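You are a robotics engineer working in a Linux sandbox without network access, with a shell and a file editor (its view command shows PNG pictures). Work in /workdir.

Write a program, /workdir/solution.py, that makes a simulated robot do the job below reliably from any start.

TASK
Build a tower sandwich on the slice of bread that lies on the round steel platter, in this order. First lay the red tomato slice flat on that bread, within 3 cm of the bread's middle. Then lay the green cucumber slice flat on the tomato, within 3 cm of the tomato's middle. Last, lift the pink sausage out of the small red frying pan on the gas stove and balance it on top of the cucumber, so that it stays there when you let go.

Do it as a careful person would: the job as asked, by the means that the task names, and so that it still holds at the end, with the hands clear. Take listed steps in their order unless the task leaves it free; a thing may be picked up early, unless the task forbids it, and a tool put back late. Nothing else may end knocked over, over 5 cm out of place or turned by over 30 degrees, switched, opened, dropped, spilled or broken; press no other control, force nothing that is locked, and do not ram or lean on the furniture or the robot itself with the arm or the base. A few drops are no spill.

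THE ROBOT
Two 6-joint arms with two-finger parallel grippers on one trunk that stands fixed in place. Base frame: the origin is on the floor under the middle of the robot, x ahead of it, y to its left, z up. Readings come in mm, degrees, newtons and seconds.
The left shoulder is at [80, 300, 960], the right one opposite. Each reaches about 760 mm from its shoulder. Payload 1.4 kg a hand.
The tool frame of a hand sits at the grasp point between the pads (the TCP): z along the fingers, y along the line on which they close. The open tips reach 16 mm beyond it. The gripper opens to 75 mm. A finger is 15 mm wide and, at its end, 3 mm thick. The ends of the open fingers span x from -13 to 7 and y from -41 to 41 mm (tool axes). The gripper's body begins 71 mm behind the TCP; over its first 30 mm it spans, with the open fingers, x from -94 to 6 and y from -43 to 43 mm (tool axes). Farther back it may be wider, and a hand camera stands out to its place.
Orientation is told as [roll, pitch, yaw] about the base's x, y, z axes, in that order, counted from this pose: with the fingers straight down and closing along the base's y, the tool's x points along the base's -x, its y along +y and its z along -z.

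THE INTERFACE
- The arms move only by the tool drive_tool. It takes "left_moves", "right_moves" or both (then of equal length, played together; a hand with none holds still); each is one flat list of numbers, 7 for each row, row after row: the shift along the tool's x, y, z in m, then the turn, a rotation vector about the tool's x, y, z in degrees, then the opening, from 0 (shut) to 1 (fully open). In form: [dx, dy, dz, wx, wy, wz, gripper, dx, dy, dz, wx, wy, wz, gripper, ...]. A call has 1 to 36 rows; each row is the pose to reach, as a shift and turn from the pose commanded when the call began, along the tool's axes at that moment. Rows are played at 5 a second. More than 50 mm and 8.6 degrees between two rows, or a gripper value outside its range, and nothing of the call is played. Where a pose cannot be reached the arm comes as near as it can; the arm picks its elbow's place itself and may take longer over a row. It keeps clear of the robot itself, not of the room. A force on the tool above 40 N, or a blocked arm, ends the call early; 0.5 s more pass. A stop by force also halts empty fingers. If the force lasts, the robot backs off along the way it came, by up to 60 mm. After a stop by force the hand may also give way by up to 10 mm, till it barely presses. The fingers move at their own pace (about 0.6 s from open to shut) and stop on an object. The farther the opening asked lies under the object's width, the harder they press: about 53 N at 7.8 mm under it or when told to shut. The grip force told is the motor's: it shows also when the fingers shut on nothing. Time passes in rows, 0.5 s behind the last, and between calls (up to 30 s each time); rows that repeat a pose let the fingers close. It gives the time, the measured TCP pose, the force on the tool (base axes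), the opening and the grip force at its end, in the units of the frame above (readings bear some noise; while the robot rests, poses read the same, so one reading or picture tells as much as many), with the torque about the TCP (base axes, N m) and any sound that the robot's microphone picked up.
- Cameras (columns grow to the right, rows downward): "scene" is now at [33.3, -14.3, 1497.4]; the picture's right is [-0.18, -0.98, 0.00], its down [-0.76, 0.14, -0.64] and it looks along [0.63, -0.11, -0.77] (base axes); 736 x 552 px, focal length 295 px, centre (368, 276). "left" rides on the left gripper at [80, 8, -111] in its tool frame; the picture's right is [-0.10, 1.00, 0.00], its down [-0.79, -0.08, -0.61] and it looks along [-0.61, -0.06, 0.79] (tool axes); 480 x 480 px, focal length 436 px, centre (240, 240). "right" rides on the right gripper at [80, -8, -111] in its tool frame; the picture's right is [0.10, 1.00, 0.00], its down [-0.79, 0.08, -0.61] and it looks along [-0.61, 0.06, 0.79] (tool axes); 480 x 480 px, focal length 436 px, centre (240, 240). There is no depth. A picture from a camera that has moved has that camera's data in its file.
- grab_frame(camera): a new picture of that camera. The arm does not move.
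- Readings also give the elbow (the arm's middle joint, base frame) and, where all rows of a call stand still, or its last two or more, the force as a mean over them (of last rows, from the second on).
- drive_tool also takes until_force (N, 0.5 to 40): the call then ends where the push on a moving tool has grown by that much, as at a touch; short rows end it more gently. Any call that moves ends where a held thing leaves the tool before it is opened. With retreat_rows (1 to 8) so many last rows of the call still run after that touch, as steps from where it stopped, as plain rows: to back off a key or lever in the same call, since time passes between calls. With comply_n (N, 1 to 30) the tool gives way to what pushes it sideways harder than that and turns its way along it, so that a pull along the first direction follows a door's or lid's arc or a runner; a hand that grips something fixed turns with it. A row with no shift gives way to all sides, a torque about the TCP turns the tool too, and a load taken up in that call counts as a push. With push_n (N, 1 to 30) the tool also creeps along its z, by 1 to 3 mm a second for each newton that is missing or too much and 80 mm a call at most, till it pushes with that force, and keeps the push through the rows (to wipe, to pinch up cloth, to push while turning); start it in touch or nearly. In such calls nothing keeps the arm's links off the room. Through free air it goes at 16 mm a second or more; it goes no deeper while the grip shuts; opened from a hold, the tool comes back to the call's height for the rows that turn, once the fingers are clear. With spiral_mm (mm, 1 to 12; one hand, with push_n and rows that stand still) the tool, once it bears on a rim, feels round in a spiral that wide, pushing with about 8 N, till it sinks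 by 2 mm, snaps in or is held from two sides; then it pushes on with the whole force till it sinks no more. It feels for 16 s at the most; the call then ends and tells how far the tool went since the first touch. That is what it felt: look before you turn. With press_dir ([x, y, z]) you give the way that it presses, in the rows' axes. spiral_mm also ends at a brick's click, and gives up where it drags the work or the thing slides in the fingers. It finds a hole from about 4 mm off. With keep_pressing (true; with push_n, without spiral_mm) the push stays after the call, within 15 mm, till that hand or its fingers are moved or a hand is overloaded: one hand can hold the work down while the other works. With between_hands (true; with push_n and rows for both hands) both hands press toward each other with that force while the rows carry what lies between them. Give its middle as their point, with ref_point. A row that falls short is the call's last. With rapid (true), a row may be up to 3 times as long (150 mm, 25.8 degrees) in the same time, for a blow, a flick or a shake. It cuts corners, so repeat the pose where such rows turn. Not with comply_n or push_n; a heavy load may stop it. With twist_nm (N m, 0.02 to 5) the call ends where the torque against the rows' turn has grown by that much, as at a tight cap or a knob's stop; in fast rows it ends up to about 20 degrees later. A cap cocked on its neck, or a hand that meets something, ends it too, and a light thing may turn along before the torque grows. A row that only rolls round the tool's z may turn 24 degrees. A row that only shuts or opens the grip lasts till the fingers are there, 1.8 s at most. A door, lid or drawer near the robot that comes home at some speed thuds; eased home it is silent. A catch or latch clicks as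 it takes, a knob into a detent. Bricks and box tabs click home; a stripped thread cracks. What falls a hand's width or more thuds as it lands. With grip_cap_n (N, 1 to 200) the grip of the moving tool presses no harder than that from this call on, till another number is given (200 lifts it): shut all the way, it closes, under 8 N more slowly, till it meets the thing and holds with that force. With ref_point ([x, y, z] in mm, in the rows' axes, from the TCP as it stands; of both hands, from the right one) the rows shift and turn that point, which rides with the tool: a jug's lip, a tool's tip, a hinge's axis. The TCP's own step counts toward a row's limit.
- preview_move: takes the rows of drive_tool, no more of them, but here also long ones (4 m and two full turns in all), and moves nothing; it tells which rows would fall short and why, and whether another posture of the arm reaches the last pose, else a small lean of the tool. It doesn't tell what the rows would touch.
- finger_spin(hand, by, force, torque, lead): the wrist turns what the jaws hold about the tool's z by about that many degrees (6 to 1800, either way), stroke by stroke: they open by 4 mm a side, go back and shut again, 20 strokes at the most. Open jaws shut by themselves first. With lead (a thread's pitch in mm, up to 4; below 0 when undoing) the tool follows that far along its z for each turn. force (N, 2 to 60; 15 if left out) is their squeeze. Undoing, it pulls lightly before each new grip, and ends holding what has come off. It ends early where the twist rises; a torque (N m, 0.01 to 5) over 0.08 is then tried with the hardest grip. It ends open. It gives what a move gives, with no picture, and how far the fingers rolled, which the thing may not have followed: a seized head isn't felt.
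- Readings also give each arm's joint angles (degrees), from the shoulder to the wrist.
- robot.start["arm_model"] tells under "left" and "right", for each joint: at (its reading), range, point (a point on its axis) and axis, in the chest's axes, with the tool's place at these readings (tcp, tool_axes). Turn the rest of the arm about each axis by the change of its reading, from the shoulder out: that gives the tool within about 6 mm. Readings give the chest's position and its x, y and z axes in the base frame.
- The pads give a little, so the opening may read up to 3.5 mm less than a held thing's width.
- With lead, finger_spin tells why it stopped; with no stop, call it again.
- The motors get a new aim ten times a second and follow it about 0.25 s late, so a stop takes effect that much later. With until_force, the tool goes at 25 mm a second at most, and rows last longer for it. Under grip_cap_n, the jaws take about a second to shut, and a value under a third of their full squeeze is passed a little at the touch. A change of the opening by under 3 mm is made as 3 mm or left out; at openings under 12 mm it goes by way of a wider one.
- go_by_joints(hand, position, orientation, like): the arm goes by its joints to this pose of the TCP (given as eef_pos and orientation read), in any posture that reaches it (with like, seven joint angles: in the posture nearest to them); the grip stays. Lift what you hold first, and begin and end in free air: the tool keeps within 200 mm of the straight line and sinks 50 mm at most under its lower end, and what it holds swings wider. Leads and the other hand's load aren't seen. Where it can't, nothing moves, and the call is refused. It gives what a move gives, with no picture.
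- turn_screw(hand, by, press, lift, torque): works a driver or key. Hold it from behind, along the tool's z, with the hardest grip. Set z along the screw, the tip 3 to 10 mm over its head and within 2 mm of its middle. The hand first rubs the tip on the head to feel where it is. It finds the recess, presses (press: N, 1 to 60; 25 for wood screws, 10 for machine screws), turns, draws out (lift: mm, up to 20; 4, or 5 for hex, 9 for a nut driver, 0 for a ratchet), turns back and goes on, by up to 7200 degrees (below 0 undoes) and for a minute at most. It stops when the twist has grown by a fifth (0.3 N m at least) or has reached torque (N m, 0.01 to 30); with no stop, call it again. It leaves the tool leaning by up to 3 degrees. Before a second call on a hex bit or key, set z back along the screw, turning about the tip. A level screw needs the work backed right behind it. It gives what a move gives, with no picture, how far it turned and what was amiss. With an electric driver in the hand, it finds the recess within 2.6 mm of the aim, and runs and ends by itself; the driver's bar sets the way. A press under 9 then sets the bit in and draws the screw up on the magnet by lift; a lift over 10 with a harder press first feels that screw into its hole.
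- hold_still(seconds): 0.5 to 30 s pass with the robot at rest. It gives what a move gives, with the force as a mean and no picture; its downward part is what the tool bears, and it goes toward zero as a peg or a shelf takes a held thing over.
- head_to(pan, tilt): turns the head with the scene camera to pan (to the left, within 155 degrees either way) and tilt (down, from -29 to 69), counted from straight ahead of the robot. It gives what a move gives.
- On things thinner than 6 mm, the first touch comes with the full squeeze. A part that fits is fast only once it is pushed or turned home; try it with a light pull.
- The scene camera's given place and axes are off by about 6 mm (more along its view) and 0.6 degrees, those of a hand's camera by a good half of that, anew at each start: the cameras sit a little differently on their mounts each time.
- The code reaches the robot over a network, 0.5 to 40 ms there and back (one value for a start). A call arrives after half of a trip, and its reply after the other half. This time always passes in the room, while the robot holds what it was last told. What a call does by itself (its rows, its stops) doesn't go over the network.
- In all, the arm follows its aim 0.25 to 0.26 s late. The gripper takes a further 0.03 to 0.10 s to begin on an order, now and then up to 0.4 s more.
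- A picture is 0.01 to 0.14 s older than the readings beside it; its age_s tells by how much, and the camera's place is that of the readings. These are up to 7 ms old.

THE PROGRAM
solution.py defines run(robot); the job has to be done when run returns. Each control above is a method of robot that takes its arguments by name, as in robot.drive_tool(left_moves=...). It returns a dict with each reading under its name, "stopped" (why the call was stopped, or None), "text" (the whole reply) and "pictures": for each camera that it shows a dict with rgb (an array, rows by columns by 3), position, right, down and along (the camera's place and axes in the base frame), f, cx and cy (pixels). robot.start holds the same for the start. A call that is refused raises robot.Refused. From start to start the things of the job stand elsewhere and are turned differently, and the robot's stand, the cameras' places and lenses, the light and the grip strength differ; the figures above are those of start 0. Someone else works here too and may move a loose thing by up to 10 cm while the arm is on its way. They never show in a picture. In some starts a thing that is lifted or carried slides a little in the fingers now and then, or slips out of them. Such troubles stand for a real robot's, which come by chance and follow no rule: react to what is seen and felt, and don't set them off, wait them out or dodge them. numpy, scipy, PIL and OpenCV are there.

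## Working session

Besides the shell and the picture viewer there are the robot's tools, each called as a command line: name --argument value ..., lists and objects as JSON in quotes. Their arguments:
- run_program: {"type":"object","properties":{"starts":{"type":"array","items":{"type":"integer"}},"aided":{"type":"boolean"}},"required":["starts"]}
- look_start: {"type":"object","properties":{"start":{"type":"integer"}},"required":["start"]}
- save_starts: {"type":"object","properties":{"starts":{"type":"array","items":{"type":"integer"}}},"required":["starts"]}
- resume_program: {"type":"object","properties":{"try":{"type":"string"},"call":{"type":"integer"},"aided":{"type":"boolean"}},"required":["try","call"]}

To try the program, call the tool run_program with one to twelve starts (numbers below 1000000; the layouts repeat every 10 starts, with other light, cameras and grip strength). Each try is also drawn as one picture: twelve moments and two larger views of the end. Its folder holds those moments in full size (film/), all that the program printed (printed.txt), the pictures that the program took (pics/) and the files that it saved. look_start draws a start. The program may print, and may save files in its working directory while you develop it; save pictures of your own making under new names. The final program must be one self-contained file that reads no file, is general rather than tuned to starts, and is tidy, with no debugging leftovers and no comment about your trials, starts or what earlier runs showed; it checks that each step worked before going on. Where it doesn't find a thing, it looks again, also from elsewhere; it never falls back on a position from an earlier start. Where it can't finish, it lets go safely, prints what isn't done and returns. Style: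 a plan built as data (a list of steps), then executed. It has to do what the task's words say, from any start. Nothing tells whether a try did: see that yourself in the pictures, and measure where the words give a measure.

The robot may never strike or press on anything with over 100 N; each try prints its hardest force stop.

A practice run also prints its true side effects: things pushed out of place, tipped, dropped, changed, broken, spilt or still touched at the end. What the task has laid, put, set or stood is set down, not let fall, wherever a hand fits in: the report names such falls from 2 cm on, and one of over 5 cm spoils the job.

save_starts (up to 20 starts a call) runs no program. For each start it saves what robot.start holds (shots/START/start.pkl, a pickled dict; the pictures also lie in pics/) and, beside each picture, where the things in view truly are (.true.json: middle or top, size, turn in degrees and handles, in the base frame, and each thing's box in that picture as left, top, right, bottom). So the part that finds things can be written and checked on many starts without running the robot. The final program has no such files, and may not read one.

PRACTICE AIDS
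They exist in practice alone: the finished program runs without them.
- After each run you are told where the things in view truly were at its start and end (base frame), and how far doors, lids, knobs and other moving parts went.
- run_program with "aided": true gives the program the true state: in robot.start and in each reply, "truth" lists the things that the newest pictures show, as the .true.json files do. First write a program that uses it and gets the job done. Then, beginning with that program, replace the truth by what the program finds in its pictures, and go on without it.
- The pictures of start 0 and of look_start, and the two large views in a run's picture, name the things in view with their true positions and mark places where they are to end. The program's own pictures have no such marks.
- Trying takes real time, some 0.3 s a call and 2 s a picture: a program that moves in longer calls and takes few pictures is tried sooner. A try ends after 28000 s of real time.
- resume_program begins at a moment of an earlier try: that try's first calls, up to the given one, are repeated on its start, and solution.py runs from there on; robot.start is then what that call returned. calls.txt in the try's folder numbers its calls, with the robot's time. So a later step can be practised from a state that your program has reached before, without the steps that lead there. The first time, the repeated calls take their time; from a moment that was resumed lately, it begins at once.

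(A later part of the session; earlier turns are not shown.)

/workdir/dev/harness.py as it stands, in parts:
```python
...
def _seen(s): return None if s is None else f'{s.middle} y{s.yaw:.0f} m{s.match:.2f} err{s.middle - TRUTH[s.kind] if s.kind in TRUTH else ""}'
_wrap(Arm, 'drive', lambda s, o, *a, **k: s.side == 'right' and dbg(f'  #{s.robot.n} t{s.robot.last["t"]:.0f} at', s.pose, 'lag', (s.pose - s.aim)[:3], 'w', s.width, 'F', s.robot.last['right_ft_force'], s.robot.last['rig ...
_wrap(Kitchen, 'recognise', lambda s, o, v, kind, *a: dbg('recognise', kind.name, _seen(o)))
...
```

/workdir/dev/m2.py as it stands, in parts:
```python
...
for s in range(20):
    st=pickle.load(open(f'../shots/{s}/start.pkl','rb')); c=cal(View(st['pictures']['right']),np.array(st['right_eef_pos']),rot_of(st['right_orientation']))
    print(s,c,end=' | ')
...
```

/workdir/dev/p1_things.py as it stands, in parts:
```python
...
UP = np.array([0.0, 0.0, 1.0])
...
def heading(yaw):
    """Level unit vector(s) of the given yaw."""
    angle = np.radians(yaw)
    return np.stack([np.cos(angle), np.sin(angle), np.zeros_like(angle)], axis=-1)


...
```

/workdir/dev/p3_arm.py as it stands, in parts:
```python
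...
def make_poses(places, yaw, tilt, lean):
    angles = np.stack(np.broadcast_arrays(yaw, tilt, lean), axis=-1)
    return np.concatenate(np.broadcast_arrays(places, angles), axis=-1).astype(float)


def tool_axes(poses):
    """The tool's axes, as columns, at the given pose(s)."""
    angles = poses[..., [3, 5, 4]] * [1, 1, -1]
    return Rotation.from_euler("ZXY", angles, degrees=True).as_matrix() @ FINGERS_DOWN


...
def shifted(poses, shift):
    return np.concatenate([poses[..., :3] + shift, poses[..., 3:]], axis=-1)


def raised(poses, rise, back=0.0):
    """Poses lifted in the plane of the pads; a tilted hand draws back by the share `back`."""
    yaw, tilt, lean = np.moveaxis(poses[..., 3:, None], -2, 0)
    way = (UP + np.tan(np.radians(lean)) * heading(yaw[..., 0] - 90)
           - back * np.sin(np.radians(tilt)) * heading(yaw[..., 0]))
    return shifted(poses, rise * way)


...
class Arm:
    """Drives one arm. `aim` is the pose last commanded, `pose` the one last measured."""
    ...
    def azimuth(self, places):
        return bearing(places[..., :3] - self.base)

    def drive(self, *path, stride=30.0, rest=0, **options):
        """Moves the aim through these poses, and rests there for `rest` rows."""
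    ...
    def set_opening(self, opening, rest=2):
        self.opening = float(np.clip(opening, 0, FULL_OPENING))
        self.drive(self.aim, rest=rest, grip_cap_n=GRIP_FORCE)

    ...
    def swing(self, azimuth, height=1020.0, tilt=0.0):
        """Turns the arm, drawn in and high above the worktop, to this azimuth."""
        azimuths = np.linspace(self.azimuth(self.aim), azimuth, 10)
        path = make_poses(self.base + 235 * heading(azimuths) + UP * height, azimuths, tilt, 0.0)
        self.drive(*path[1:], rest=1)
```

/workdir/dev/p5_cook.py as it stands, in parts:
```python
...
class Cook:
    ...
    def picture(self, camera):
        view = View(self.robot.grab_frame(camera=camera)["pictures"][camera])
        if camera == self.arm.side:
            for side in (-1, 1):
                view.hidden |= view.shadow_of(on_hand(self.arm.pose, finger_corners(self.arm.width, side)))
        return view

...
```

run_program --starts '[0,2,4,7,8]' --aided true

```text
start 0: the program ran to its end; ended at 338 s after 184 calls; force stops 0; side effects: none; picture: runs/009_start0/film.png
truly, at the start (base frame, mm): slice of tomato middle [410.0, -439.0, 804.0], turned 165.0 degrees; slice of bread middle [468.0, -27.0, 824.0]; slice of cucumber middle [420.0, -220.0, 817.0], turned 180.0 degrees; chopping board middle [463.0, -88.0, 807.0], turned 180.0 degrees; steel platter middle [468.0, -25.0, 825.0], turned 180.0 degrees; right press dial middle [611.0, -115.0, 864.0], turned to 0.0 degrees (shut 0.0, open 240.0); left press dial middle [611.0, 150.0, 864.0], turned to 0.0 degrees (shut 0.0, open 240.0); drip tray middle [629.0, 46.0, 915.0], turned 180.0 degrees
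truly, at the end (base frame, mm): slice of tomato middle [474.0, -29.0, 835.0], turned -136.0 degrees; slice of bread middle [468.0, -27.0, 824.0]; slice of cucumber middle [475.0, -31.0, 842.0], turned -159.0 degrees; sausage middle [738.0, -348.0, 903.0]; jug lid middle [452.0, -680.0, 980.0], turned 180.0 degrees; drink jug middle [452.0, -680.0, 883.0], turned 180.0 degrees
truly, parts that move: right press dial turns from 0 (shut) to 240 (open) degrees: 0 at the start, 0 to 0 on the way, 0 at the end; left press dial turns from 0 (shut) to 240 (open) degrees: 0 at the start, 0 to 0 on the way, 0 at the end; cartridge lever slides from 0 (shut) to 30 (open) mm: 30 at the start, 30 to 30 on the way, 30 at the end; stove knob turns from 0 (shut) to 150 (open) degrees: 0 at the start, 0 to 0 on the way, 0 at the end; cartridge cover turns from 0 (shut) to 92 (open) degrees: -0 at the start, -0 to -0 on the way, -0 at the end; griddle dial turns from 0 (shut) to 240 (open) degrees: 0 at the start, 0 to 0 on the way, 0 at the end; right press lid turns from 0 (shut) to 42 (open) degrees: 20.5 at the start, 20.5 to 20.5 on the way, 20.5 at the end; left press lid turns from 0 (shut) to 42 (open) degrees: 17.5 at the start, 17.5 to 17.5 on the way, 17.5 at the end
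The tomato slice lies on the bread.
The cucumber slice lies on the tomato slice.
Trouble with the sausage: the hand has no way to take the sausage where it lies.
Trouble with the sausage: the hand has no way to take the sausage where it lies.
Trouble with the sausage: the hand has no way to take the sausage where it lies.
Trouble with the sausage: the hand has no way to take the sausage where it lies.
Trouble with the sausage: the hand has no way to take the sausage where it lies.
Trouble with the sausage: the hand has no way to take the sausage where it lies.
Trouble with the sausage: the hand has no way to take the sausage where it lies.
Trouble with the sausage: the hand has no way to take the sausage where it lies.
Trouble with the sausage: the hand has no way to take the sausage where it lies.
Trouble with the sausage: the hand has no way to take the sausage where it lies.
Not done: the sausage does not lie on the cucumber slice.

start 2: the program ran to its end; ended at 373 s after 277 calls; force stops 0; side effects: cucumber doesn't lie flat; picture: runs/009_start2/film.png
truly, at the start (base frame, mm): slice of tomato middle [363.0, -488.0, 804.0], turned 42.0 degrees; slice of bread middle [368.0, -27.0, 824.0]; slice of cucumber middle [320.0, -220.0, 817.0], turned 180.0 degrees; sausage middle [638.0, -348.0, 903.0]; chopping board middle [363.0, -88.0, 807.0], turned 180.0 degrees; right press dial middle [511.0, -115.0, 864.0], turned to 0.0 degrees (shut 0.0, open 240.0); left press dial middle [511.0, 150.0, 864.0], turned to 0.0 degrees (shut 0.0, open 240.0); steel platter middle [368.0, -25.0, 825.0], turned 180.0 degrees; red frying pan middle [551.0, -320.0, 920.0], turned 174.0 degrees; drip tray middle [529.0, 46.0, 915.0], turned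 180.0 degrees; slice of bread middle [618.0, 113.0, 1004.0]; slice of bread middle [619.0, 114.0, 991.0]; slice of bread middle [619.0, 113.0, 979.0]; slice of bread middle [619.0, 113.0, 966.0]; cartridge lever middle [505.0, -507.0, 828.0], slid to 30.0 (shut 0.0, open 30.0); slice of bread middle [562.0, 537.0, 810.0]
truly, at the end (base frame, mm): slice of tomato middle [370.0, -25.0, 834.0], turned -142.0 degrees; slice of bread middle [369.0, -27.0, 824.0]; slice of cucumber middle [305.0, -22.0, 829.0], turned -157.0 degrees; sausage middle [393.0, -29.0, 845.0]; jug lid middle [352.0, -680.0, 980.0], turned 180.0 degrees; drink jug middle [352.0, -680.0, 883.0], turned 180.0 degrees; right counter drawer middle [404.0, 647.0, 676.0], slid to 0.0 (shut 0.0, open 380.0)
truly, parts that move: right press dial turns from 0 (shut) to 240 (open) degrees: 0 at the start, 0 to 0 on the way, 0 at the end; left press dial turns from 0 (shut) to 240 (open) degrees: 0 at the start, 0 to 0 on the way, 0 at the end; cartridge lever slides from 0 (shut) to 30 (open) mm: 30 at the start, 30 to 30 on the way, 30 at the end; stove knob turns from 0 (shut) to 150 (open) degrees: 0 at the start, 0 to 0 on the way, 0 at the end; right counter drawer slides from 0 (shut) to 380 (open) mm: 0 at the start, 0 to 0 on the way, 0 at the end; right press lid turns from 0 (shut) to 42 (open) degrees: 20.5 at the start, 20.5 to 20.5 on the way, 20.5 at the end; cartridge cover turns from 0 (shut) to 92 (open) degrees: -0 at the start, -0 to -0 on the way, -0 at the end; griddle dial turns from 0 (shut) to 240 (open) degrees: 0 at the start, 0 to 0 on the way, 0 at the end
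Trouble with the tomato slice: stopped in row 24 (right hand): the held thing left the tool.
The tomato slice lies on the bread.
The cucumber slice lies on the tomato slice.
Trouble with the sausage: the sausage is not in its place on the cucumber slice.
Trouble with the cucumber slice: not found: cucumber slice.
Trouble with the cucumber slice: not found: cucumber slice.
Trouble with the cucumber slice: not found: cucumber slice.
Trouble with the cucumber slice: not found: cucumber slice.
Trouble with the cucumber slice: not found: cucumber slice.
Trouble with the cucumber slice: not found: cucumber slice.
Trouble with the cucumber slice: not found: cucumber slice.
Trouble with the cucumber slice: not found: cucumber slice.
Not done: the cucumber slice does not lie on the tomato slice.
Not done: the sausage does not lie on the cucumber slice.

start 4: the program ran to its end; ended at 469 s after 306 calls; force stops 0; side effects: cucumber broken; picture: runs/009_start4/film.png
truly, at the start (base frame, mm): slice of tomato middle [491.0, -456.0, 804.0], turned -46.0 degrees; slice of bread middle [468.0, 23.0, 824.0]; slice of cucumber middle [420.0, -170.0, 817.0], turned 180.0 degrees; steel platter middle [468.0, 25.0, 825.0], turned 180.0 degrees; chopping board middle [463.0, -38.0, 807.0], turned 180.0 degrees; right press dial middle [611.0, -65.0, 864.0], turned to 0.0 degrees (shut 0.0, open 240.0); drip tray middle [629.0, 96.0, 915.0], turned 180.0 degrees; red frying pan middle [651.0, -270.0, 920.0], turned 174.0 degrees
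truly, at the end (base frame, mm): slice of tomato middle [472.0, 17.0, 834.0], turned 9.0 degrees; slice of bread middle [470.0, 21.0, 824.0]; slice of cucumber middle [463.0, 14.0, 841.0], turned -103.0 degrees; sausage middle [523.0, 14.0, 839.0]; jug lid middle [452.0, -630.0, 980.0], turned 180.0 degrees; drink jug middle [452.0, -630.0, 883.0], turned 180.0 degrees
truly, parts that move: right press dial turns from 0 (shut) to 240 (open) degrees: 0 at the start, 0 to 0 on the way, 0 at the end; cartridge lever slides from 0 (shut) to 30 (open) mm: 30 at the start, 30 to 30 on the way, 30 at the end; stove knob turns from 0 (shut) to 150 (open) degrees: 0 at the start, 0 to 0 on the way, 0 at the end; cartridge cover turns from 0 (shut) to 92 (open) degrees: -0 at the start, -0 to -0 on the way, -0 at the end; griddle dial turns from 0 (shut) to 240 (open) degrees: 0 at the start, 0 to 0 on the way, 0 at the end; left press dial turns from 0 (shut) to 240 (open) degrees: 0 at the start, 0 to 0 on the way, 0 at the end; right press lid turns from 0 (shut) to 42 (open) degrees: 20.5 at the start, 20.5 to 20.5 on the way, 20.5 at the end; left press lid turns from 0 (shut) to 42 (open) degrees: 17.5 at the start, 17.5 to 17.5 on the way, 17.5 at the end
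The tomato slice lies on the bread.
The cucumber slice lies on the tomato slice.
Trouble with the sausage: the sausage is not in its place on the cucumber slice.
The cucumber slice lies on the tomato slice.
Trouble with the sausage: the sausage is no longer under the hand.
Trouble with the sausage: the sausage is no longer under the hand.
Trouble with the sausage: the sausage is no longer under the hand.
Trouble with the sausage: not found: sausage.
Trouble with the sausage: not found: sausage.
Trouble with the sausage: not found: sausage.
Trouble with the sausage: not found: sausage.
Trouble with the sausage: the sausage is no longer under the hand.
Not done: the sausage does not lie on the cucumber slice.

start 7: the program ran to its end; ended at 463 s after 250 calls; force stops 0; side effects: cucumber doesn't lie flat; picture: runs/009_start7/film.png
truly, at the start (base frame, mm): slice of tomato middle [473.0, -439.0, 804.0], turned 19.0 degrees; slice of bread middle [418.0, 23.0, 824.0]; slice of cucumber middle [370.0, -170.0, 817.0], turned 180.0 degrees; sausage middle [688.0, -298.0, 903.0]; steel platter middle [418.0, 25.0, 825.0], turned 180.0 degrees; chopping board middle [413.0, -38.0, 807.0], turned 180.0 degrees; drip tray middle [579.0, 96.0, 915.0], turned 180.0 degrees; right press dial middle [561.0, -65.0, 864.0], turned to 0.0 degrees (shut 0.0, open 240.0); left press dial middle [561.0, 200.0, 864.0], turned to 0.0 degrees (shut 0.0, open 240.0); red frying pan middle [601.0, -270.0, 920.0], turned 174.0 degrees; slice of bread middle [668.0, 163.0, 1004.0]; cartridge lever middle [555.0, -457.0, 828.0], slid to 30.0 (shut 0.0, open 30.0)
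truly, at the end (base frame, mm): slice of tomato middle [423.0, 24.0, 834.0], turned 64.0 degrees; slice of bread middle [418.0, 23.0, 824.0]; slice of cucumber middle [487.0, 72.0, 830.0], turned 155.0 degrees; sausage middle [441.0, 32.0, 848.0]; jug lid middle [402.0, -630.0, 980.0], turned 180.0 degrees; drink jug middle [402.0, -630.0, 883.0], turned 180.0 degrees
truly, parts that move: right press dial turns from 0 (shut) to 240 (open) degrees: 0 at the start, 0 to 0 on the way, 0 at the end; left press dial turns from 0 (shut) to 240 (open) degrees: 0 at the start, 0 to 0 on the way, 0 at the end; cartridge lever slides from 0 (shut) to 30 (open) mm: 30 at the start, 30 to 30 on the way, 30 at the end; stove knob turns from 0 (shut) to 150 (open) degrees: 0 at the start, 0 to 0 on the way, 0 at the end; cartridge cover turns from 0 (shut) to 92 (open) degrees: -0 at the start, -0 to -0 on the way, -0 at the end; griddle dial turns from 0 (shut) to 240 (open) degrees: 0 at the start, 0 to 0 on the way, 0 at the end; right press lid turns from 0 (shut) to 42 (open) degrees: 20.5 at the start, 20.5 to 20.5 on the way, 20.5 at the end; left press lid turns from 0 (shut) to 42 (open) degrees: 17.5 at the start, 17.5 to 17.5 on the way, 17.5 at the end
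Trouble with the tomato slice: the bread is not where it was seen.
Trouble with the tomato slice: the bread is not where it was seen.
The tomato slice lies on the bread.
The cucumber slice lies on the tomato slice.
Trouble with the sausage: the fingers did not close on the sausage.
Trouble with the sausage: the sausage is not in its place on the cucumber slice.
Trouble with the cucumber slice: the cucumber slice is no longer under the hand.
Trouble with the cucumber slice: the cucumber slice is no longer under the hand.
Trouble with the cucumber slice: the cucumber slice is no longer under the hand.
Trouble with the cucumber slice: the cucumber slice is no longer under the hand.
Trouble with the cucumber slice: the cucumber slice is no longer under the hand.
Trouble with the cucumber slice: the cucumber slice is no longer under the hand.
Not done: the cucumber slice does not lie on the tomato slice.
Not done: the sausage does not lie on the cucumber slice.

start 8: the program ran to its end; ended at 471 s after 341 calls; force stops 0; side effects: cucumber broken; picture: runs/009_start8/film.png
truly, at the start (base frame, mm): slice of tomato middle [224.0, -364.0, 804.0], turned 73.0 degrees; slice of bread middle [318.0, 23.0, 824.0]; slice of cucumber middle [270.0, -170.0, 817.0], turned 180.0 degrees; steel platter middle [318.0, 25.0, 825.0], turned 180.0 degrees; chopping board middle [313.0, -38.0, 807.0], turned 180.0 degrees; drip tray middle [479.0, 96.0, 915.0], turned 180.0 degrees; right press dial middle [461.0, -65.0, 864.0], turned to 0.0 degrees (shut 0.0, open 240.0); left press dial middle [461.0, 200.0, 864.0], turned to 0.0 degrees (shut 0.0, open 240.0); red frying pan middle [501.0, -270.0, 920.0], turned 174.0 degrees; cartridge lever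 middle [455.0, -457.0, 828.0], slid to 30.0 (shut 0.0, open 30.0); gas stove middle [601.0, -379.0, 844.0], turned 180.0 degrees; right press lid middle [670.0, -28.0, 1058.0], turned to 20.5 degrees (shut 0.0, open 42.0); stove knob middle [454.0, -525.0, 846.0], turned to 0.0 degrees (shut 0.0, open 150.0); left press lid middle [667.0, 216.0, 1051.0], turned to 17.5 degrees (shut 0.0, open 42.0)
truly, at the end (base frame, mm): slice of tomato middle [316.0, 28.0, 834.0], turned 120.0 degrees; slice of bread middle [320.0, 23.0, 824.0]; slice of cucumber middle [315.0, 22.0, 842.0], turned -73.0 degrees; sausage middle [316.0, 82.0, 837.0]; drink jug middle [302.0, -630.0, 883.0], turned 180.0 degrees; stove knob middle [454.0, -525.0, 846.0], turned to 0.0 degrees (shut 0.0, open 150.0); steel dish middle [307.0, -805.0, 825.0], turned -160.0 degrees; steel dish middle [308.0, -805.0, 816.0], turned 180.0 degrees; cartridge lever middle [455.0, -457.0, 828.0], slid to 30.0 (shut 0.0, open 30.0); slice of bread middle [512.0, 587.0, 810.0]; right counter drawer middle [354.0, 697.0, 676.0], slid to 0.0 (shut 0.0, open 380.0)
truly, parts that move: right press dial turns from 0 (shut) to 240 (open) degrees: 0 at the start, 0 to 0 on the way, 0 at the end; left press dial turns from 0 (shut) to 240 (open) degrees: 0 at the start, 0 to 0 on the way, 0 at the end; cartridge lever slides from 0 (shut) to 30 (open) mm: 30 at the start, 30 to 30 on the way, 30 at the end; right press lid turns from 0 (shut) to 42 (open) degrees: 20.5 at the start, 20.5 to 20.5 on the way, 20.5 at the end; stove knob turns from 0 (shut) to 150 (open) degrees: 0 at the start, 0 to 0 on the way, 0 at the end; left press lid turns from 0 (shut) to 42 (open) degrees: 17.5 at the start, 17.5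 to 17.5 on the way, 17.5 at the end; right counter drawer slides from 0 (shut) to 380 (open) mm: 0 at the start, 0 to 0 on the way, 0 at the end; griddle dial turns from 0 (shut) to 240 (open) degrees: 0 at the start, 0 to 0 on the way, 0 at the end
The tomato slice lies on the bread.
The cucumber slice lies on the tomato slice.
Trouble with the sausage: the sausage is not in its place on the cucumber slice.
The cucumber slice lies on the tomato slice.
Trouble with the sausage: the sausage is not where it was seen.
Trouble with the sausage: the sausage is not where it was seen.
Trouble with the sausage: the sausage is not where it was seen.
Trouble with the sausage: the sausage is no longer under the hand.
Trouble with the sausage: the sausage is not where it was seen.
Trouble with the sausage: the sausage is not where it was seen.
Trouble with the sausage: the sausage is not where it was seen.
Trouble with the sausage: the sausage is not where it was seen.
Not done: the sausage does not lie on the cucumber slice.
```

```bash
cd /workdir/dev; cat > tr.py <<'E'
# trace truth around a call range: tr.py run a b
import sys,pickle,numpy as np
from scipy.spatial.transform import Rotation as R
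L=pickle.load(open(f'/workdir/runs/{sys.argv[1]}/log.pkl','rb'))[1:]
a,b=int(sys.argv[2]),int(sys.argv[3])
for r in L:
    if a<=r['n']<=b and r['call']!='grab_frame':
        T={t['name'].split()[-1][:3]:t for t in r.get('truth') or [] if not('bread' in t['name'] and (t['centre'][2]>900 or t['centre'][1]>200))}
        s=' '.join(f"{k}{[int(x) for x in T[k]['centre']]}".replace(' ','') for k in('bre','tom','cuc','sau') if k in T)
        if 'sau' in T and 'corners' in T['sau']:
            c=np.array(T['sau']['corners']); e=sorted([c[1]-c[0],c[2]-c[1]],key=lambda v:-np.linalg.norm(v)); l=e[0]*np.sign(e[0][0]); s+=f" yaw{np.degrees(np.arctan2(l[1],l[0])):.0f} pit{np.degrees(np.arcsin(l[2]/np.linalg.norm(l))):.0f} roll{np.degrees(np.arcsin(e[1][2]/np.linalg.norm(e[1]))):.0f}"
        print(r['n'],f"t{r['t']:.1f}",[round(x) for x in r['right_eef_pos']],'w',r['right_width'],'g',r['right_gripper_force'],s)
E
for s in 2 4 7 8; do echo start $s; n=$(grep -B1 "^DOWN" ../runs/009_start$s/debug.txt | grep -A1 "pic" | paste - - - | grep "'sau'" | grep "'tom'" | head -1 | sed 's/^#\([0-9]*\).*/\1/'); python3 tr.py 009_start$s $((n-3)) $((n+6)); done
```

```text
start 2
144 t196.7 [379, -17, 873] w 9.4 g 6.4 bre[369,-27,824] tom[370,-24,835] cuc[370,-26,842] sau[383,-15,864] yaw41 pit0 roll-3
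145 t197.4 [380, -16, 870] w 9.4 g 5.6 bre[369,-27,824] tom[370,-24,835] cuc[370,-26,842] sau[384,-15,860] yaw40 pit0 roll-3
146 t198.1 [379, -17, 868] w 9.2 g 5.9 bre[369,-27,824] tom[370,-24,835] cuc[370,-26,842] sau[383,-15,858] yaw40 pit-1 roll0
148 t199.9 [379, -17, 868] w 25.3 g 0.1 bre[369,-27,824] tom[370,-24,834] cuc[370,-26,841] sau[387,-17,853] yaw41 pit-7 roll3
149 t201.2 [379, -17, 868] w 37.2 g 0.1 bre[369,-27,824] tom[370,-24,834] cuc[370,-26,841] sau[390,-20,851] yaw41 pit-8 roll8
150 t203.3 [367, -28, 913] w 37.2 g 0.0 bre[369,-27,824] tom[370,-25,834] cuc[305,-22,829] sau[393,-29,845] yaw36 pit-8 roll10
151 t204.2 [367, -27, 914] w 75.0 g 0.1 bre[369,-27,824] tom[370,-25,834] cuc[305,-22,829] sau[393,-29,845] yaw36 pit-8 roll10
152 t207.1 [352, -34, 906] w 75.0 g 0.0 bre[369,-27,824] tom[370,-25,834] cuc[305,-22,829] sau[393,-29,845] yaw36 pit-8 roll10
start 4
121 t167.6 [491, 26, 882] w 7.8 g 3.3 bre[468,23,824] tom[468,23,835] cuc[469,24,842] sau[503,27,856] yaw2 pit-3 roll0
122 t168.4 [492, 27, 880] w 7.8 g 3.9 bre[468,23,824] tom[468,23,834] cuc[469,24,841] sau[503,28,854] yaw2 pit-5 roll0
123 t169.1 [493, 29, 882] w 7.8 g 3.5 bre[468,23,824] tom[468,23,835] cuc[469,24,842] sau[505,29,856] yaw2 pit-3 roll-3
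125 t169.9 [493, 27, 881] w 7.8 g 3.3 bre[468,23,824] tom[468,23,835] cuc[446,23,841] sau[504,29,854] yaw2 pit-2 roll-3
126 t171.7 [492, 27, 881] w 24.8 g 0.2 bre[468,23,824] tom[468,23,834] cuc[444,22,841] sau[514,30,842] yaw8 pit-18 roll9
127 t173.0 [492, 27, 881] w 37.0 g 0.1 bre[468,23,824] tom[468,23,834] cuc[444,22,841] sau[514,28,841] yaw7 pit-18 roll-4
128 t175.1 [480, 1, 937] w 37.0 g 0.0 bre[468,23,824] tom[468,23,834] cuc[444,22,841] sau[514,27,841] yaw7 pit-18 roll4
129 t176.1 [478, 1, 935] w 74.7 g 0.0 bre[468,23,824] tom[468,23,834] cuc[444,22,841] sau[514,27,841] yaw7 pit-18 roll4
130 t179.8 [434, 40, 908] w 74.7 g 0.0 bre[468,23,824] tom[468,23,834] cuc[444,22,841] sau[514,27,841] yaw7 pit-18 roll4
start 7
165 t258.7 [429, 34, 871] w 10.3 g 5.1 bre[418,23,824] tom[423,24,834] cuc[425,21,841] sau[440,33,856] yaw39 pit-3 roll3
166 t259.5 [431, 34, 868] w 10.3 g 5.3 bre[418,23,824] tom[423,24,835] cuc[488,72,831] sau[441,34,854] yaw39 pit-2 roll3
167 t260.3 [430, 34, 866] w 10.3 g 5.3 bre[418,23,824] tom[423,24,835] cuc[487,72,830] sau[440,33,851] yaw39 pit-3 roll3
169 t262.0 [430, 35, 867] w 25.3 g 0.0 bre[418,23,824] tom[423,24,834] cuc[487,72,830] sau[441,33,848] yaw38 pit-5 roll-7
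170 t263.4 [430, 34, 866] w 37.2 g 0.1 bre[418,23,824] tom[423,24,834] cuc[487,72,830] sau[441,32,848] yaw38 pit-6 roll-4
171 t265.5 [420, 24, 912] w 37.2 g 0.1 bre[418,23,824] tom[423,24,834] cuc[487,72,830] sau[441,32,848] yaw38 pit-5 roll-3
172 t266.6 [420, 24, 912] w 75.0 g 0.1 bre[418,23,824] tom[423,24,834] cuc[487,72,830] sau[441,32,848] yaw38 pit-5 roll-3
173 t269.5 [394, 20, 906] w 75.0 g 0.1 bre[418,23,824] tom[423,24,834] cuc[487,72,830] sau[441,32,848] yaw38 pit-5 roll-3
start 8
117 t158.8 [311, 66, 872] w 9.2 g 5.1 bre[318,23,824] tom[315,28,834] cuc[287,-20,833] sau[323,56,849] yaw55 pit-2 roll-7
118 t159.5 [311, 66, 871] w 9.2 g 4.6 bre[318,23,824] tom[315,28,834] cuc[287,-20,833] sau[324,56,849] yaw55 pit-3 roll-3
119 t160.2 [312, 66, 870] w 9.2 g 5.0 bre[318,23,824] tom[315,28,835] cuc[287,-20,833] sau[324,57,848] yaw56 pit1 roll-3
121 t161.9 [312, 65, 866] w 25.2 g 0.0 bre[318,23,824] tom[315,28,834] cuc[287,-20,833] sau[324,58,847] yaw58 pit-6 roll-7
122 t163.2 [311, 65, 866] w 37.4 g 0.1 bre[318,23,824] tom[315,28,834] cuc[287,-20,833] sau[323,58,847] yaw58 pit-6 roll-7
123 t165.4 [303, 54, 909] w 37.4 g 0.2 bre[318,23,824] tom[315,28,834] cuc[287,-20,833] sau[323,58,847] yaw58 pit-6 roll-7
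124 t166.3 [304, 54, 910] w 75.1 g 0.0 bre[318,23,824] tom[315,28,834] cuc[287,-20,833] sau[323,58,847] yaw58 pit-6 roll-7
125 t168.6 [292, 26, 906] w 75.1 g 0.0 bre[318,23,824] tom[315,28,834] cuc[287,-20,833] sau[323,58,847] yaw58 pit-6 roll-7
```

```bash
cd /workdir/dev; for s in 2 4 7 8; do echo start $s; awk '/sight sausage/{c=1} c' ../runs/009_start$s/debug.txt | grep -v "^  #\|PATH\|recognise\|pic scene" | awk '/INSPECT sausage/{exit} {print}' | sed 's/  */ /g' | cut -c1-170 | tr '\n' '|' | sed 's/ pic right|/ /g' | tr '|' '\n'; done; echo; awk '/sight sausage/{c=1} c' ../runs/009_start0/debug.txt | grep -v "^  #\|PATH\|pic scene" | head -12
```

```text
start 2
sight sausage [ 638.5 -350.4 905.5] y140 m1.00 err[ 0.5 -2.4 2.5]
GRIP [ 633.7 -346.3 912.6 -40.3 42. 0. ]
#119 sight sausage [ 636.2 -349.4 904.9] y138 m1.00 err[-1.8 -1.4 1.9]
#130 DOWN [ 632.9 -346. 910.2 -40.5 42.9 0.1] off [ 1.5 -0.6 -1.8 -0.3 0.9 0.1] press 6.8 tip 893.7 w 46.8 {'sau': [638.0, -348.0, 903.0]}
VIEW [336.6 -44.5 913.4 41.5 42.9 -0.1]
#136 sight cucumber slice [383.6 -14.6 839.7] y1 m0.92 err[13.6 11.4 -2.3]
OVER [379.4 -18.4 868.5 41.4 42.9 -0.1] load [0.6 0. 9. ]
#138 sight cucumber slice [383.6 -16.8 838.5] y42 m0.84 err[13.6 9.2 -3.5]
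OVER [378.9 -16.3 868.5 41.4 42.9 -0.1] load [ 3.5 -3.5 8.4]
#147 DOWN [378.7 -16.7 868.3 41.3 42.9 -0.2] off [-0.2 -0.4 -0.2 -0.1 0. -0.1] press 0.0 tip 851.8 w 9.2 {'tom': [370.0, -24.0, 835.0], 'bre': [369.0, -27.0, 824.0], 'cuc': [3
VIEW [351.5 -32.4 903. 41.4 5. 0. ]
#153 sight sausage [399.1 -24. 839.2] y38 m0.89 err[ 6.1 5. -5.8]
sight cucumber slice [307.3 -23. 838.2] y-49 m0.61 err[ 2.3 -1. 9.2]
sight tomato slice [373.4 -22.3 835.3] y-29 m1.00 err[3.4 2.7 1.3]
sight bread [373.7 -24.3 828.3] y92 m1.00 err[4.7 2.7 4.3]
start 4
sight sausage [ 742. -293.8 917.6] y140 m1.00 err[ 4. 4.2 14.6]
GRIP [ 731.1 -293.3 932.7 -40.4 51. 24. ]
#100 sight sausage [ 741. -295.1 916.1] y136 m0.73 err[ 3. 2.9 13.1]
#109 DOWN [ 729.5 -292.8 926.1 -40.7 50.6 24. ] off [-0.6 1.7 -5.1 -0.3 -0.4 -0. ] press 4.9 tip 901.4 w 47.7 {'sau': [738.0, -298.0, 903.0]}
VIEW [457.2 -4.8 912.6 39.6 41. 24.3]
#115 sight cucumber slice [477.4 49.1 844.4] y-18 m1.00 err[ 8.4 25.1 2.4]
OVER [469.5 45.1 868.6 3.9 51. 24.3] load [ 1.3 0. 11.6]
#117 sight cucumber slice [481. 36.7 847.8] y27 m0.69 err[12. 12.7 5.8]
OVER [489.5 30.9 868.6 3.9 51. 24.3] load [15.9 0.7 2.5]
#124 DOWN [492.8 28.7 881.5 3.9 52. 25. ] off [ 3.3 -2.2 12.9 -0. 1.1 0.8] press 6.9 tip 865.1 w 7.8 {'tom': [468.0, 23.0, 835.0], 'bre': [468.0, 23.0, 824.0], 'cuc': [469.0, 
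VIEW [431.5 41.5 904. 3.8 15. 0. ]
#131 sight sausage None
sight cucumber slice [446. 34.5 842.2] y26 m0.75 err[ 2. 12.5 1.2]
VIEW [432.3 26.2 904. 28.8 15. 0. ]
#133 sight sausage [498.6 32.4 872.9] y15 m0.50 err[-15.4 5.4 31.9]
sight cucumber slice [447.7 34.8 841.3] y10 m0.69 err[ 3.7 12.8 0.3]
sight tomato slice [469.7 33.1 838.1] y12 m0.79 err[ 1.7 10.1 4.1]
sight bread [467.5 33.6 831.6] y87 m0.71 err[-0.5 10.6 7.6]
start 7
sight sausage [ 684.8 -297. 913.5] y144 m1.00 err[-3.2 1. 10.5]
GRIP [ 677.9 -291.9 919.5 -36.5 51. 0. ]
#119 sight sausage [ 683.9 -295.2 910.6] y140 m0.94 err[-4.1 2.8 7.6]
#124 DOWN [ 677.9 -290. 928.8 -36.9 51.2 0.3] off [ 1. 0.1 12.2 -0.4 0.2 0.3] press 5.9 tip 913.2 w 48.1 {'sau': [688.0, -298.0, 903.0]}
VIEW [ 614.5 -292.8 987.9 -0.1 35. 0. ]
#137 sight sausage [ 683.6 -294.7 914.5] y145 m1.00 err[-5.4 1.3 11.5]
GRIP [ 676.6 -289.7 920.5 -35.3 51. 0. ]
#139 sight sausage [ 683.6 -292.5 911. ] y141 m0.81 err[-5.4 3.5 8. ]
#149 DOWN [ 681.3 -286.9 914.5 -35.8 52. 0.8] off [ 4.8 0.6 -2.5 -0.5 1. 0.8] press 5.1 tip 898.8 w 46.7 {'sau': [689.0, -296.0, 903.0]}
VIEW [386.4 7.4 926.3 42.2 41.4 -0.2]
#155 sight cucumber slice None
VIEW [400.4 -6.9 926.3 67.2 41.4 -0.2]
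#157 sight cucumber slice [434. 37.3 845.5] y-37 m0.50 err[ 8. 16.3 3.5]
OVER [429.3 33. 867.5 42. 51.4 -0.2] load [ 0.7 -0. 8.7]
#159 sight cucumber slice [435.2 34.7 846.7] y-12 m0.75 err[ 9.2 13.7 4.7]
OVER [429. 33.1 867.5 42. 51.4 -0.2] load [ 0.4 -2.9 7.7]
#168 DOWN [429.7 33.8 866.1 41.7 51.9 -0.1] off [ 0.7 0.7 -1.4 -0.3 0.5 0.1] press 0.0 tip 850.7 w 10.3 {'tom': [423.0, 24.0, 835.0], 'bre': [418.0, 23.0, 824.0], 'cuc': [487.
VIEW [393.2 20.7 903.6 41.7 10. 0. ]
#174 sight sausage [437.2 40.7 853.9] y42 m0.81 err[-3.8 8.7 5.9]
sight cucumber slice [477. 80.8 848.1] y7 m0.69 err[-10. 8.8 18.1]
sight tomato slice [423.5 34.1 838.6] y1 m0.91 err[ 0.5 10.1 4.6]
sight bread None
start 8
sight sausage [ 591.5 -299. 908.8] y139 m1.00 err[ 3.5 -1. 5.8]
GRIP [ 588.7 -296.6 916.6 -41.2 30. 0. ]
#91 sight sausage [ 591.4 -295.6 908.3] y138 m1.00 err[3.4 2.4 5.3]
#100 DOWN [ 589.9 -293. 916.9 -41.2 30.1 0.1] off [ 1.3 0.1 0.8 -0.1 0.1 0.1] press 7.0 tip 899.5 w 47.7 {'sau': [588.0, -298.0, 903.0]}
VIEW [273.8 13.6 895.8 54.5 30. -0.1]
#106 sight cucumber slice None
VIEW [292.9 1.7 895.8 79.5 30. -0.1]
#108 sight cucumber slice [314.9 64. 841.3] y-0 m0.68 err[-0.1 32. -0.7]
OVER [313.3 61.6 869.4 55. 30. -0.1] load [ 1.4 -0. 8.3]
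#110 sight cucumber slice [311.7 55.6 839.5] y74 m0.92 err[-3.3 23.6 -2.5]
OVER [311.2 65.2 869.4 55. 30. -0.1] load [11.1 -5.9 4. ]
#120 DOWN [311.5 66.3 869.7 54.9 30.5 -0.1] off [ 0.3 1.1 0.3 -0. 0.5 0. ] press 0.0 tip 852.4 w 9.2 {'tom': [315.0, 28.0, 835.0], 'bre': [318.0, 23.0, 824.0], 'sau': [324.0, 
VIEW [292.7 25.6 903.9 55. 5. 0. ]
#126 sight sausage [320. 73.5 842.2] y56 m0.83 err[-3. 15.5 -4.8]
sight cucumber slice [276.7 -9.3 839.5] y-35 m0.83 err[-10.3 10.7 6.5]
sight tomato slice [309.3 40.9 835.4] y-65 m0.84 err[-5.7 12.9 1.4]
sight bread [313. 38.7 829.1] y86 m0.58 err[-5. 15.7 5.1]

sight sausage [ 749.6 -343.9  884.2] y136 m0.97 err[ 11.6   4.1 -18.8]
grip TROUBLE the hand has no way to take the sausage where it lies
recognise sausage [ 766.8 -350.5  902.3] y139 m1.00 err[28.8 -2.5 -0.7]
recognise jug [ 456.7 -672.3  849.7] y122 m0.67 err
VIEW [ 573.4 -328.7 1081.1   -4.1   40.     0. ]
#108 pic right
sight sausage [ 750.8 -342.9  884.7] y136 m0.97 err[ 12.8   5.1 -18.3]
grip TROUBLE the hand has no way to take the sausage where it lies
recognise sausage [ 766.8 -350.5  902.3] y139 m1.00 err[28.8 -2.5 -0.7]
recognise jug [ 456.4 -672.   849.7] y-95 m0.64 err
VIEW [ 573.4 -328.7 1081.1   -4.1   40.     0. ]
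#117 pic right
```

```bash
cd /workdir/dev; ls ../runs/009_start8/ ../runs/009_start8/film | head -40; head -3 ../runs/009_start2/calls.txt | cut -c1-200; sed -n '136,139p' ../runs/009_start2/calls.txt | cut -c1-120; python3 - <<'E'
import pickle,numpy as np
from PIL import Image
ims=[]
for s in (8,4):
    L=pickle.load(open(f'/workdir/runs/009_start{s}/log.pkl','rb'))
    r=[r for r in L[1:] if r['call']=='grab_frame' and 'scene' in r['pictures']][0]
    ims.append(r['pictures']['scene']['rgb'])
Image.fromarray(np.hstack(ims)).save('/workdir/view/a.png')
E
grep -n "cuc" ../runs/009_start4/debug.txt | grep "DOWN" | cut -c1-220;  grep -n "!!" ../runs/009_start*/debug.txt | cut -c1-220
```

```text
../runs/009_start8/:
calls.txt
debug.txt
film
film.png
log.pkl
pics
printed.txt
solution.py

../runs/009_start8/film:
00_0s.png
01_51s.png
02_85s.png
03_138s.png
04_212s.png
05_261s.png
06_309s.png
07_356s.png
08_386s.png
09_415s.png
10_443s.png
11_471s.png
1 4.3 s drive_tool
2 8.7 s drive_tool
3 9.8 s head_to
136 190.2 s grab_frame
137 192.1 s drive_tool
138 192.1 s grab_frame
139 193.1 s drive_tool
102:DOWN [ 416.  -162.9  833.8   21.1   22.5   -0.2] off [ 0.3  0.8 -5.1  0.1  1.5 -0.2] press 6.9 tip 816.2 w 66.6 {'cuc': [420.0, -170.0, 817.0]}
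126:DOWN [466.2  29.  863.3  39.2  22.8   0. ] off [ 0.1 -0.6 -0.2 -0.3  0.3 -0.2] press 0.0 tip 845.8 w 34.8 {'tom': [468.0, 23.0, 835.0], 'bre': [468.0, 23.0, 824.0], 'cuc': [468.0, 24.0, 844.0]}
188:DOWN [492.8  28.7 881.5   3.9  52.   25. ] off [ 3.3 -2.2 12.9 -0.   1.1  0.8] press 6.9 tip 865.1 w 7.8 {'tom': [468.0, 23.0, 835.0], 'bre': [468.0, 23.0, 824.0], 'cuc': [469.0, 24.0, 842.0], 'sau': [505.0, 29.0, 85
246:DOWN [443.2  31.  855.4  -8.8  20.7  -0.1] off [-0.2 -0.8 -1.3 -0.2 -0.3 -0.1] press 0.0 tip 837.9 w 68.8 {'tom': [468.0, 23.0, 834.0], 'bre': [468.0, 23.0, 824.0], 'cuc': [444.0, 22.0, 841.0]}
269:DOWN [466.1  18.7 864.2  38.5  21.1  -0.1] off [ 0.1 -0.3  0.7 -0.   0.2  0.1] press 0.0 tip 846.7 w 36.6 {'tom': [473.0, 17.0, 834.0], 'bre': [470.0, 21.0, 824.0], 'cuc': [467.0, 14.0, 849.0], 'sau': [523.0, 16.0, 8
../runs/009_start2/debug.txt:36:#24 !! stopped in row 24 (right hand): the held thing left the tool; the commanded pose is now the measured one []
```

View /workdir/view/a.png

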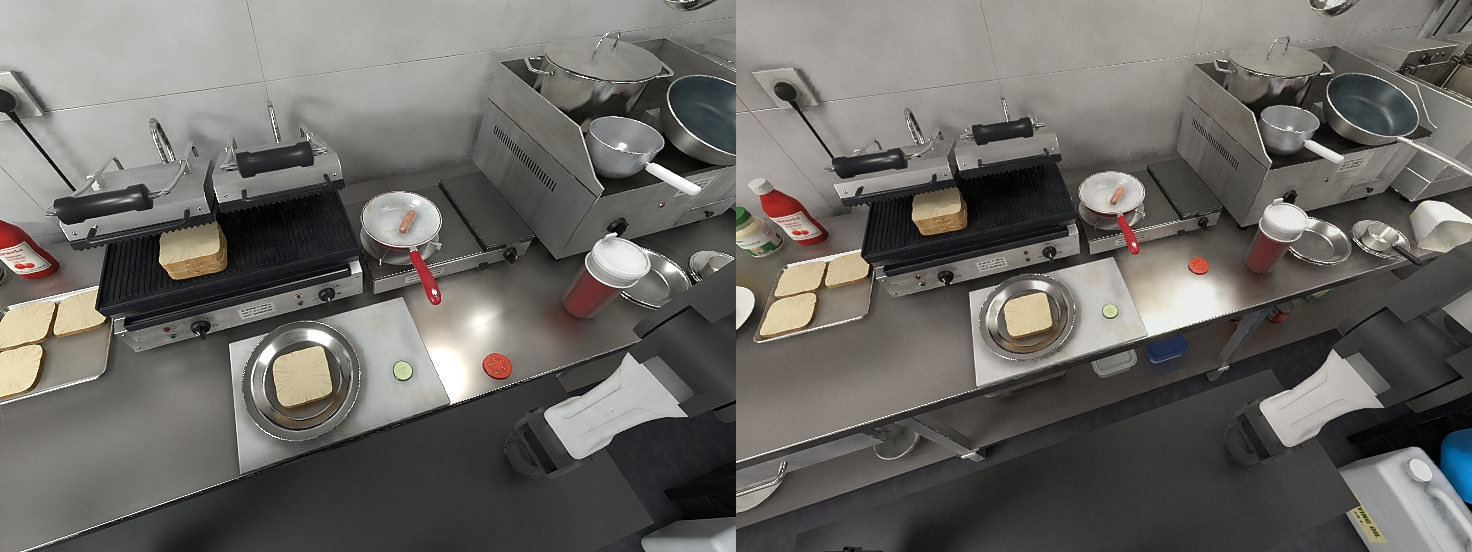

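```bash
cd /workdir/dev; python3 - <<'E'
import pickle,glob,numpy as np
for d in sorted(glob.glob('/workdir/runs/00[89]_*')):
    L=pickle.load(open(d+'/log.pkl','rb'))[1:]
    seq=[];cur=[]
    for r in L:
        if r['call']!='drive_tool': continue
        if r['right_gripper_force']>1.5: cur.append((r['n'],r['right_width'],r['right_gripper_force']))
        elif cur: seq.append(cur);cur=[]
    print(d[-10:],' | '.join(f"#{c[0][0]} w{c[0][1]}>{c[1][1] if len(c)>1 else ''}>{c[-1][1]} g{np.mean([x[2] for x in c]):.1f}" for c in seq))
E
python3 tr.py 009_start2 19 27;  python3 tr.py 009_start4 50 58; python3 tr.py 009_start4 108 117
```

```text
008_start0 #30 w48.0>48.0>48.0 g4.9 | #74 w38.9>38.8>38.8 g6.5
008_start2 #22 w47.4>47.4>47.4 g5.0 | #63 w40.1>40.1>40.1 g3.1 | #105 w12.1>11.7>11.7 g3.6
008_start7 #23 w47.7>47.7>47.9 g5.4
009_start0 #27 w47.7>47.9>47.9 g4.6 | #72 w39.3>39.3>39.3 g5.1
009_start2 #22 w47.6>47.6>47.6 g4.9 | #49 w50.2>50.0>50.0 g3.1 | #90 w37.6>37.7>37.7 g5.7 | #133 w13.3>9.4>9.2 g5.8
009_start4 #26 w47.7>47.7>47.7 g4.9 | #71 w34.4>34.8>34.8 g9.2 | #112 w8.1>7.8>7.8 g3.3 | #157 w36.6>36.6>36.6 g6.5
009_start7 #22 w47.7>47.7>47.7 g4.9 | #90 w38.4>38.4>38.4 g8.7 | #127 w2.3>1.7>1.7 g2.3 | #152 w13.7>10.3>10.3 g4.8
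009_start8 #22 w47.7>47.7>47.7 g4.7 | #64 w36.6>36.3>36.3 g7.0 | #103 w12.2>9.2>9.2 g4.8 | #148 w40.0>40.0>40.0 g3.4
19 t25.4 [358, -493, 817] w 75.0 g 0.0 bre[368,-27,824] tom[363,-488,804] cuc[320,-220,817] sau[638,-348,903] yaw-42 pit1 roll-14
21 t26.1 [358, -493, 817] w 75.0 g 0.2 bre[368,-27,824] tom[363,-488,804] cuc[320,-220,817] sau[638,-348,903] yaw-42 pit1 roll-14
22 t29.1 [357, -494, 817] w 47.6 g 4.7 bre[368,-27,824] tom[362,-493,804] cuc[320,-220,817] sau[638,-348,903] yaw-42 pit1 roll-14
23 t30.8 [352, -490, 844] w 47.6 g 5.1 bre[368,-27,824] tom[357,-490,831] cuc[320,-220,817] sau[638,-348,903] yaw-42 pit1 roll-14
24 t37.1 [363, -78, 901] w 36.7 g 0.1 bre[368,-26,824] tom[369,-70,834] cuc[320,-220,817] sau[638,-348,903] yaw-42 pit1 roll-14
25 t38.2 [363, -79, 901] w 19.2 g 0.0 bre[368,-26,824] tom[369,-70,834] cuc[320,-220,817] sau[638,-348,903] yaw-42 pit1 roll-14
26 t39.5 [363, -79, 901] w 36.7 g 0.1 bre[368,-26,824] tom[369,-70,834] cuc[320,-220,817] sau[638,-348,903] yaw-42 pit1 roll-14
27 t42.7 [265, -181, 1018] w 36.7 g 0.1 bre[368,-26,824] tom[369,-70,834] cuc[320,-220,817] sau[638,-348,903] yaw-42 pit1 roll-14
51 t70.9 [67, -537, 1019] w 66.6 g 0.1 bre[468,23,824] tom[468,23,835] cuc[420,-170,817] sau[738,-298,903] yaw-42 pit1 roll-14
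52 t78.5 [398, -171, 887] w 66.6 g 0.1 bre[468,23,824] tom[468,23,835] cuc[420,-170,817] sau[738,-298,903] yaw-42 pit1 roll-14
54 t80.6 [412, -166, 864] w 66.6 g 0.0 bre[468,23,824] tom[468,23,835] cuc[420,-170,817] sau[738,-298,903] yaw-42 pit1 roll-14
56 t81.5 [418, -163, 861] w 66.6 g 0.0 bre[468,23,824] tom[468,23,835] cuc[420,-170,817] sau[738,-298,903] yaw-42 pit1 roll-14
57 t82.3 [416, -164, 857] w 66.6 g 0.1 bre[468,23,824] tom[468,23,835] cuc[420,-170,817] sau[738,-298,903] yaw-42 pit1 roll-14
58 t83.0 [417, -164, 856] w 66.6 g 0.0 bre[468,23,824] tom[468,23,835] cuc[420,-170,817] sau[738,-298,903] yaw-42 pit1 roll-14
108 t146.5 [730, -293, 926] w 47.7 g 0.0 bre[468,23,824] tom[468,23,835] cuc[469,24,842] sau[738,-298,903] yaw-42 pit1 roll-14
110 t148.7 [732, -292, 927] w 26.6 g 0.1 bre[468,23,824] tom[468,23,835] cuc[469,24,842] sau[740,-296,903] yaw-43 pit-0 roll6
111 t149.4 [731, -293, 927] w 26.6 g 0.0 bre[468,23,824] tom[468,23,835] cuc[469,24,842] sau[740,-296,903] yaw-43 pit-0 roll7
112 t152.4 [732, -293, 927] w 8.1 g 3.1 bre[468,23,824] tom[468,23,835] cuc[469,24,842] sau[741,-295,904] yaw-43 pit-0 roll0
113 t154.5 [704, -300, 971] w 7.8 g 3.2 bre[468,23,824] tom[468,23,835] cuc[469,24,842] sau[713,-300,944] yaw-43 pit-3 roll-3
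114 t161.4 [458, -9, 914] w 7.8 g 3.0 bre[468,23,824] tom[468,23,835] cuc[469,24,842] sau[462,-5,888] yaw42 pit-9 roll-4
116 t164.3 [452, 20, 910] w 7.8 g 3.3 bre[468,23,824] tom[468,23,835] cuc[469,24,842] sau[465,19,883] yaw2 pit-4 roll-3
```

```bash
cd /workdir/dev; cat build.sh; cat > e5.py <<'E'
import pickle
np.set_printoptions(suppress=True, precision=1, linewidth=200)
class Linkage:
    def __init__(s,start,side): s.base=np.array([80.,300. if side=='left' else -300.,0])
def run(robot):
    LOG=[]
    R,Lf=Arm(robot,'right'),Arm(robot,'left'); R.opening=0
    def truth():
        out=robot.grab_frame(camera='right'); T={}
        for t in out['truth']:
            if not('bread' in t['name'] and (t['centre'][2]>900 or t['centre'][1]>200)): T[t['name'].split()[-1]]=t
        return T,out
    def ltruth():
        out=robot.grab_frame(camera='left'); T={}
        for t in out['truth']:
            if not('bread' in t['name'] and (t['centre'][2]>900 or t['centre'][1]>200)): T[t['name'].split()[-1]]=t
        return T,out
    T,_=truth(); S=np.array(T['cucumber']['centre'])+[0,0,10]
    yaw=R.pose[3]-90; nat=Lf.azimuth(S); yaw=nat+np.clip(yaw-nat,-20,20); slant=20; tilt=90-ELEV-slant
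    sight=np.array([80.,8,-111])+DIST*np.array([-np.sin(np.radians(slant)),0,np.cos(np.radians(slant))])
    p=make_poses(S,yaw,tilt,0.); p=shifted(p,-tool_axes(p)@sight)
    Lf.swing(nat,tilt=10.); Lf.drive(shifted(p,UP*50),p,rest=2); print('left',p,Lf.pose)
    def state(T):
        c=np.array(T['sausage']['corners']); e=sorted([c[1]-c[0],c[2]-c[1]],key=lambda v:-np.linalg.norm(v)); l=e[0]*np.sign(e[0]@heading(R.pose[3]))
        d=np.array(T['sausage']['centre'])-T['cucumber']['centre']; h=heading(R.pose[3])
        return d,np.degrees(np.arcsin(l[2]/np.linalg.norm(l))),f"along{d@h:.0f} side{d@np.cross(UP,h):.0f} dz{d[2]:.0f} pit{np.degrees(np.arcsin(l[2]/np.linalg.norm(l))):.0f} cuc{T['cucumber']['centre']}"
    for gap in (30,15,GAP+4,GAP+1.5,GAP):
        T,o=ltruth(); d,pit,s=state(T)
        want=ALONG*heading(R.pose[3])+SIDE*heading(R.pose[3]+90)+UP*(12.5+gap)
        R.drive(shifted(R.aim,(want-d)*(1 if gap>10 else 0.8))+[0,0,0,0,-pit*0.7*(gap>10),0],stride=10,rest=1)
        T,o=ltruth(); _,o2=truth(); LOG.append(dict(left=o,right=o2,pose=R.pose,lpose=Lf.pose,w=R.width)); print(gap,R.pose,state(T)[2])
    R.set_opening(25,rest=2)
    for k in range(3): print('open',state(ltruth()[0])[2]); robot.hold_still(seconds=1)
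    R.set_opening(40); R.drive(raised(R.aim,22),raised(R.aim,50,.45),stride=10,rest=1)
    for k in range(4): T,o=ltruth(); print('up',state(T)[2]); robot.hold_still(seconds=10)
    LOG.append(dict(left=o,pose=R.pose,lpose=Lf.pose,w=R.width))
    pickle.dump(LOG,open('exp.pkl','wb'))
E
cat > mk5.sh <<'E'
#!/bin/bash
# mk5.sh GAP ALONG SIDE ELEV DIST
cd /workdir/dev; (cat p1_things.py p2_vision.py p3_arm.py; echo "GAP,ALONG,SIDE,ELEV,DIST=$1,$2,$3,$4,$5"; cat e5.py) > ../solution.py
E
chmod +x mk5.sh; ./mk5.sh 4 0 0 22 270; sed -n '109p' ../runs/009_start8/calls.txt
```

```text
#!/bin/sh
cd /workdir/dev
cat p1_things.py p2_vision.py p3_arm.py p4_kitchen.py p5_cook.py > ../solution.py
[ "$1" = final ] || cat harness.py >> ../solution.py
python3 -c "import ast;ast.parse(open('../solution.py').read())"; wc -l ../solution.py
109 153.4 s drive_tool
```

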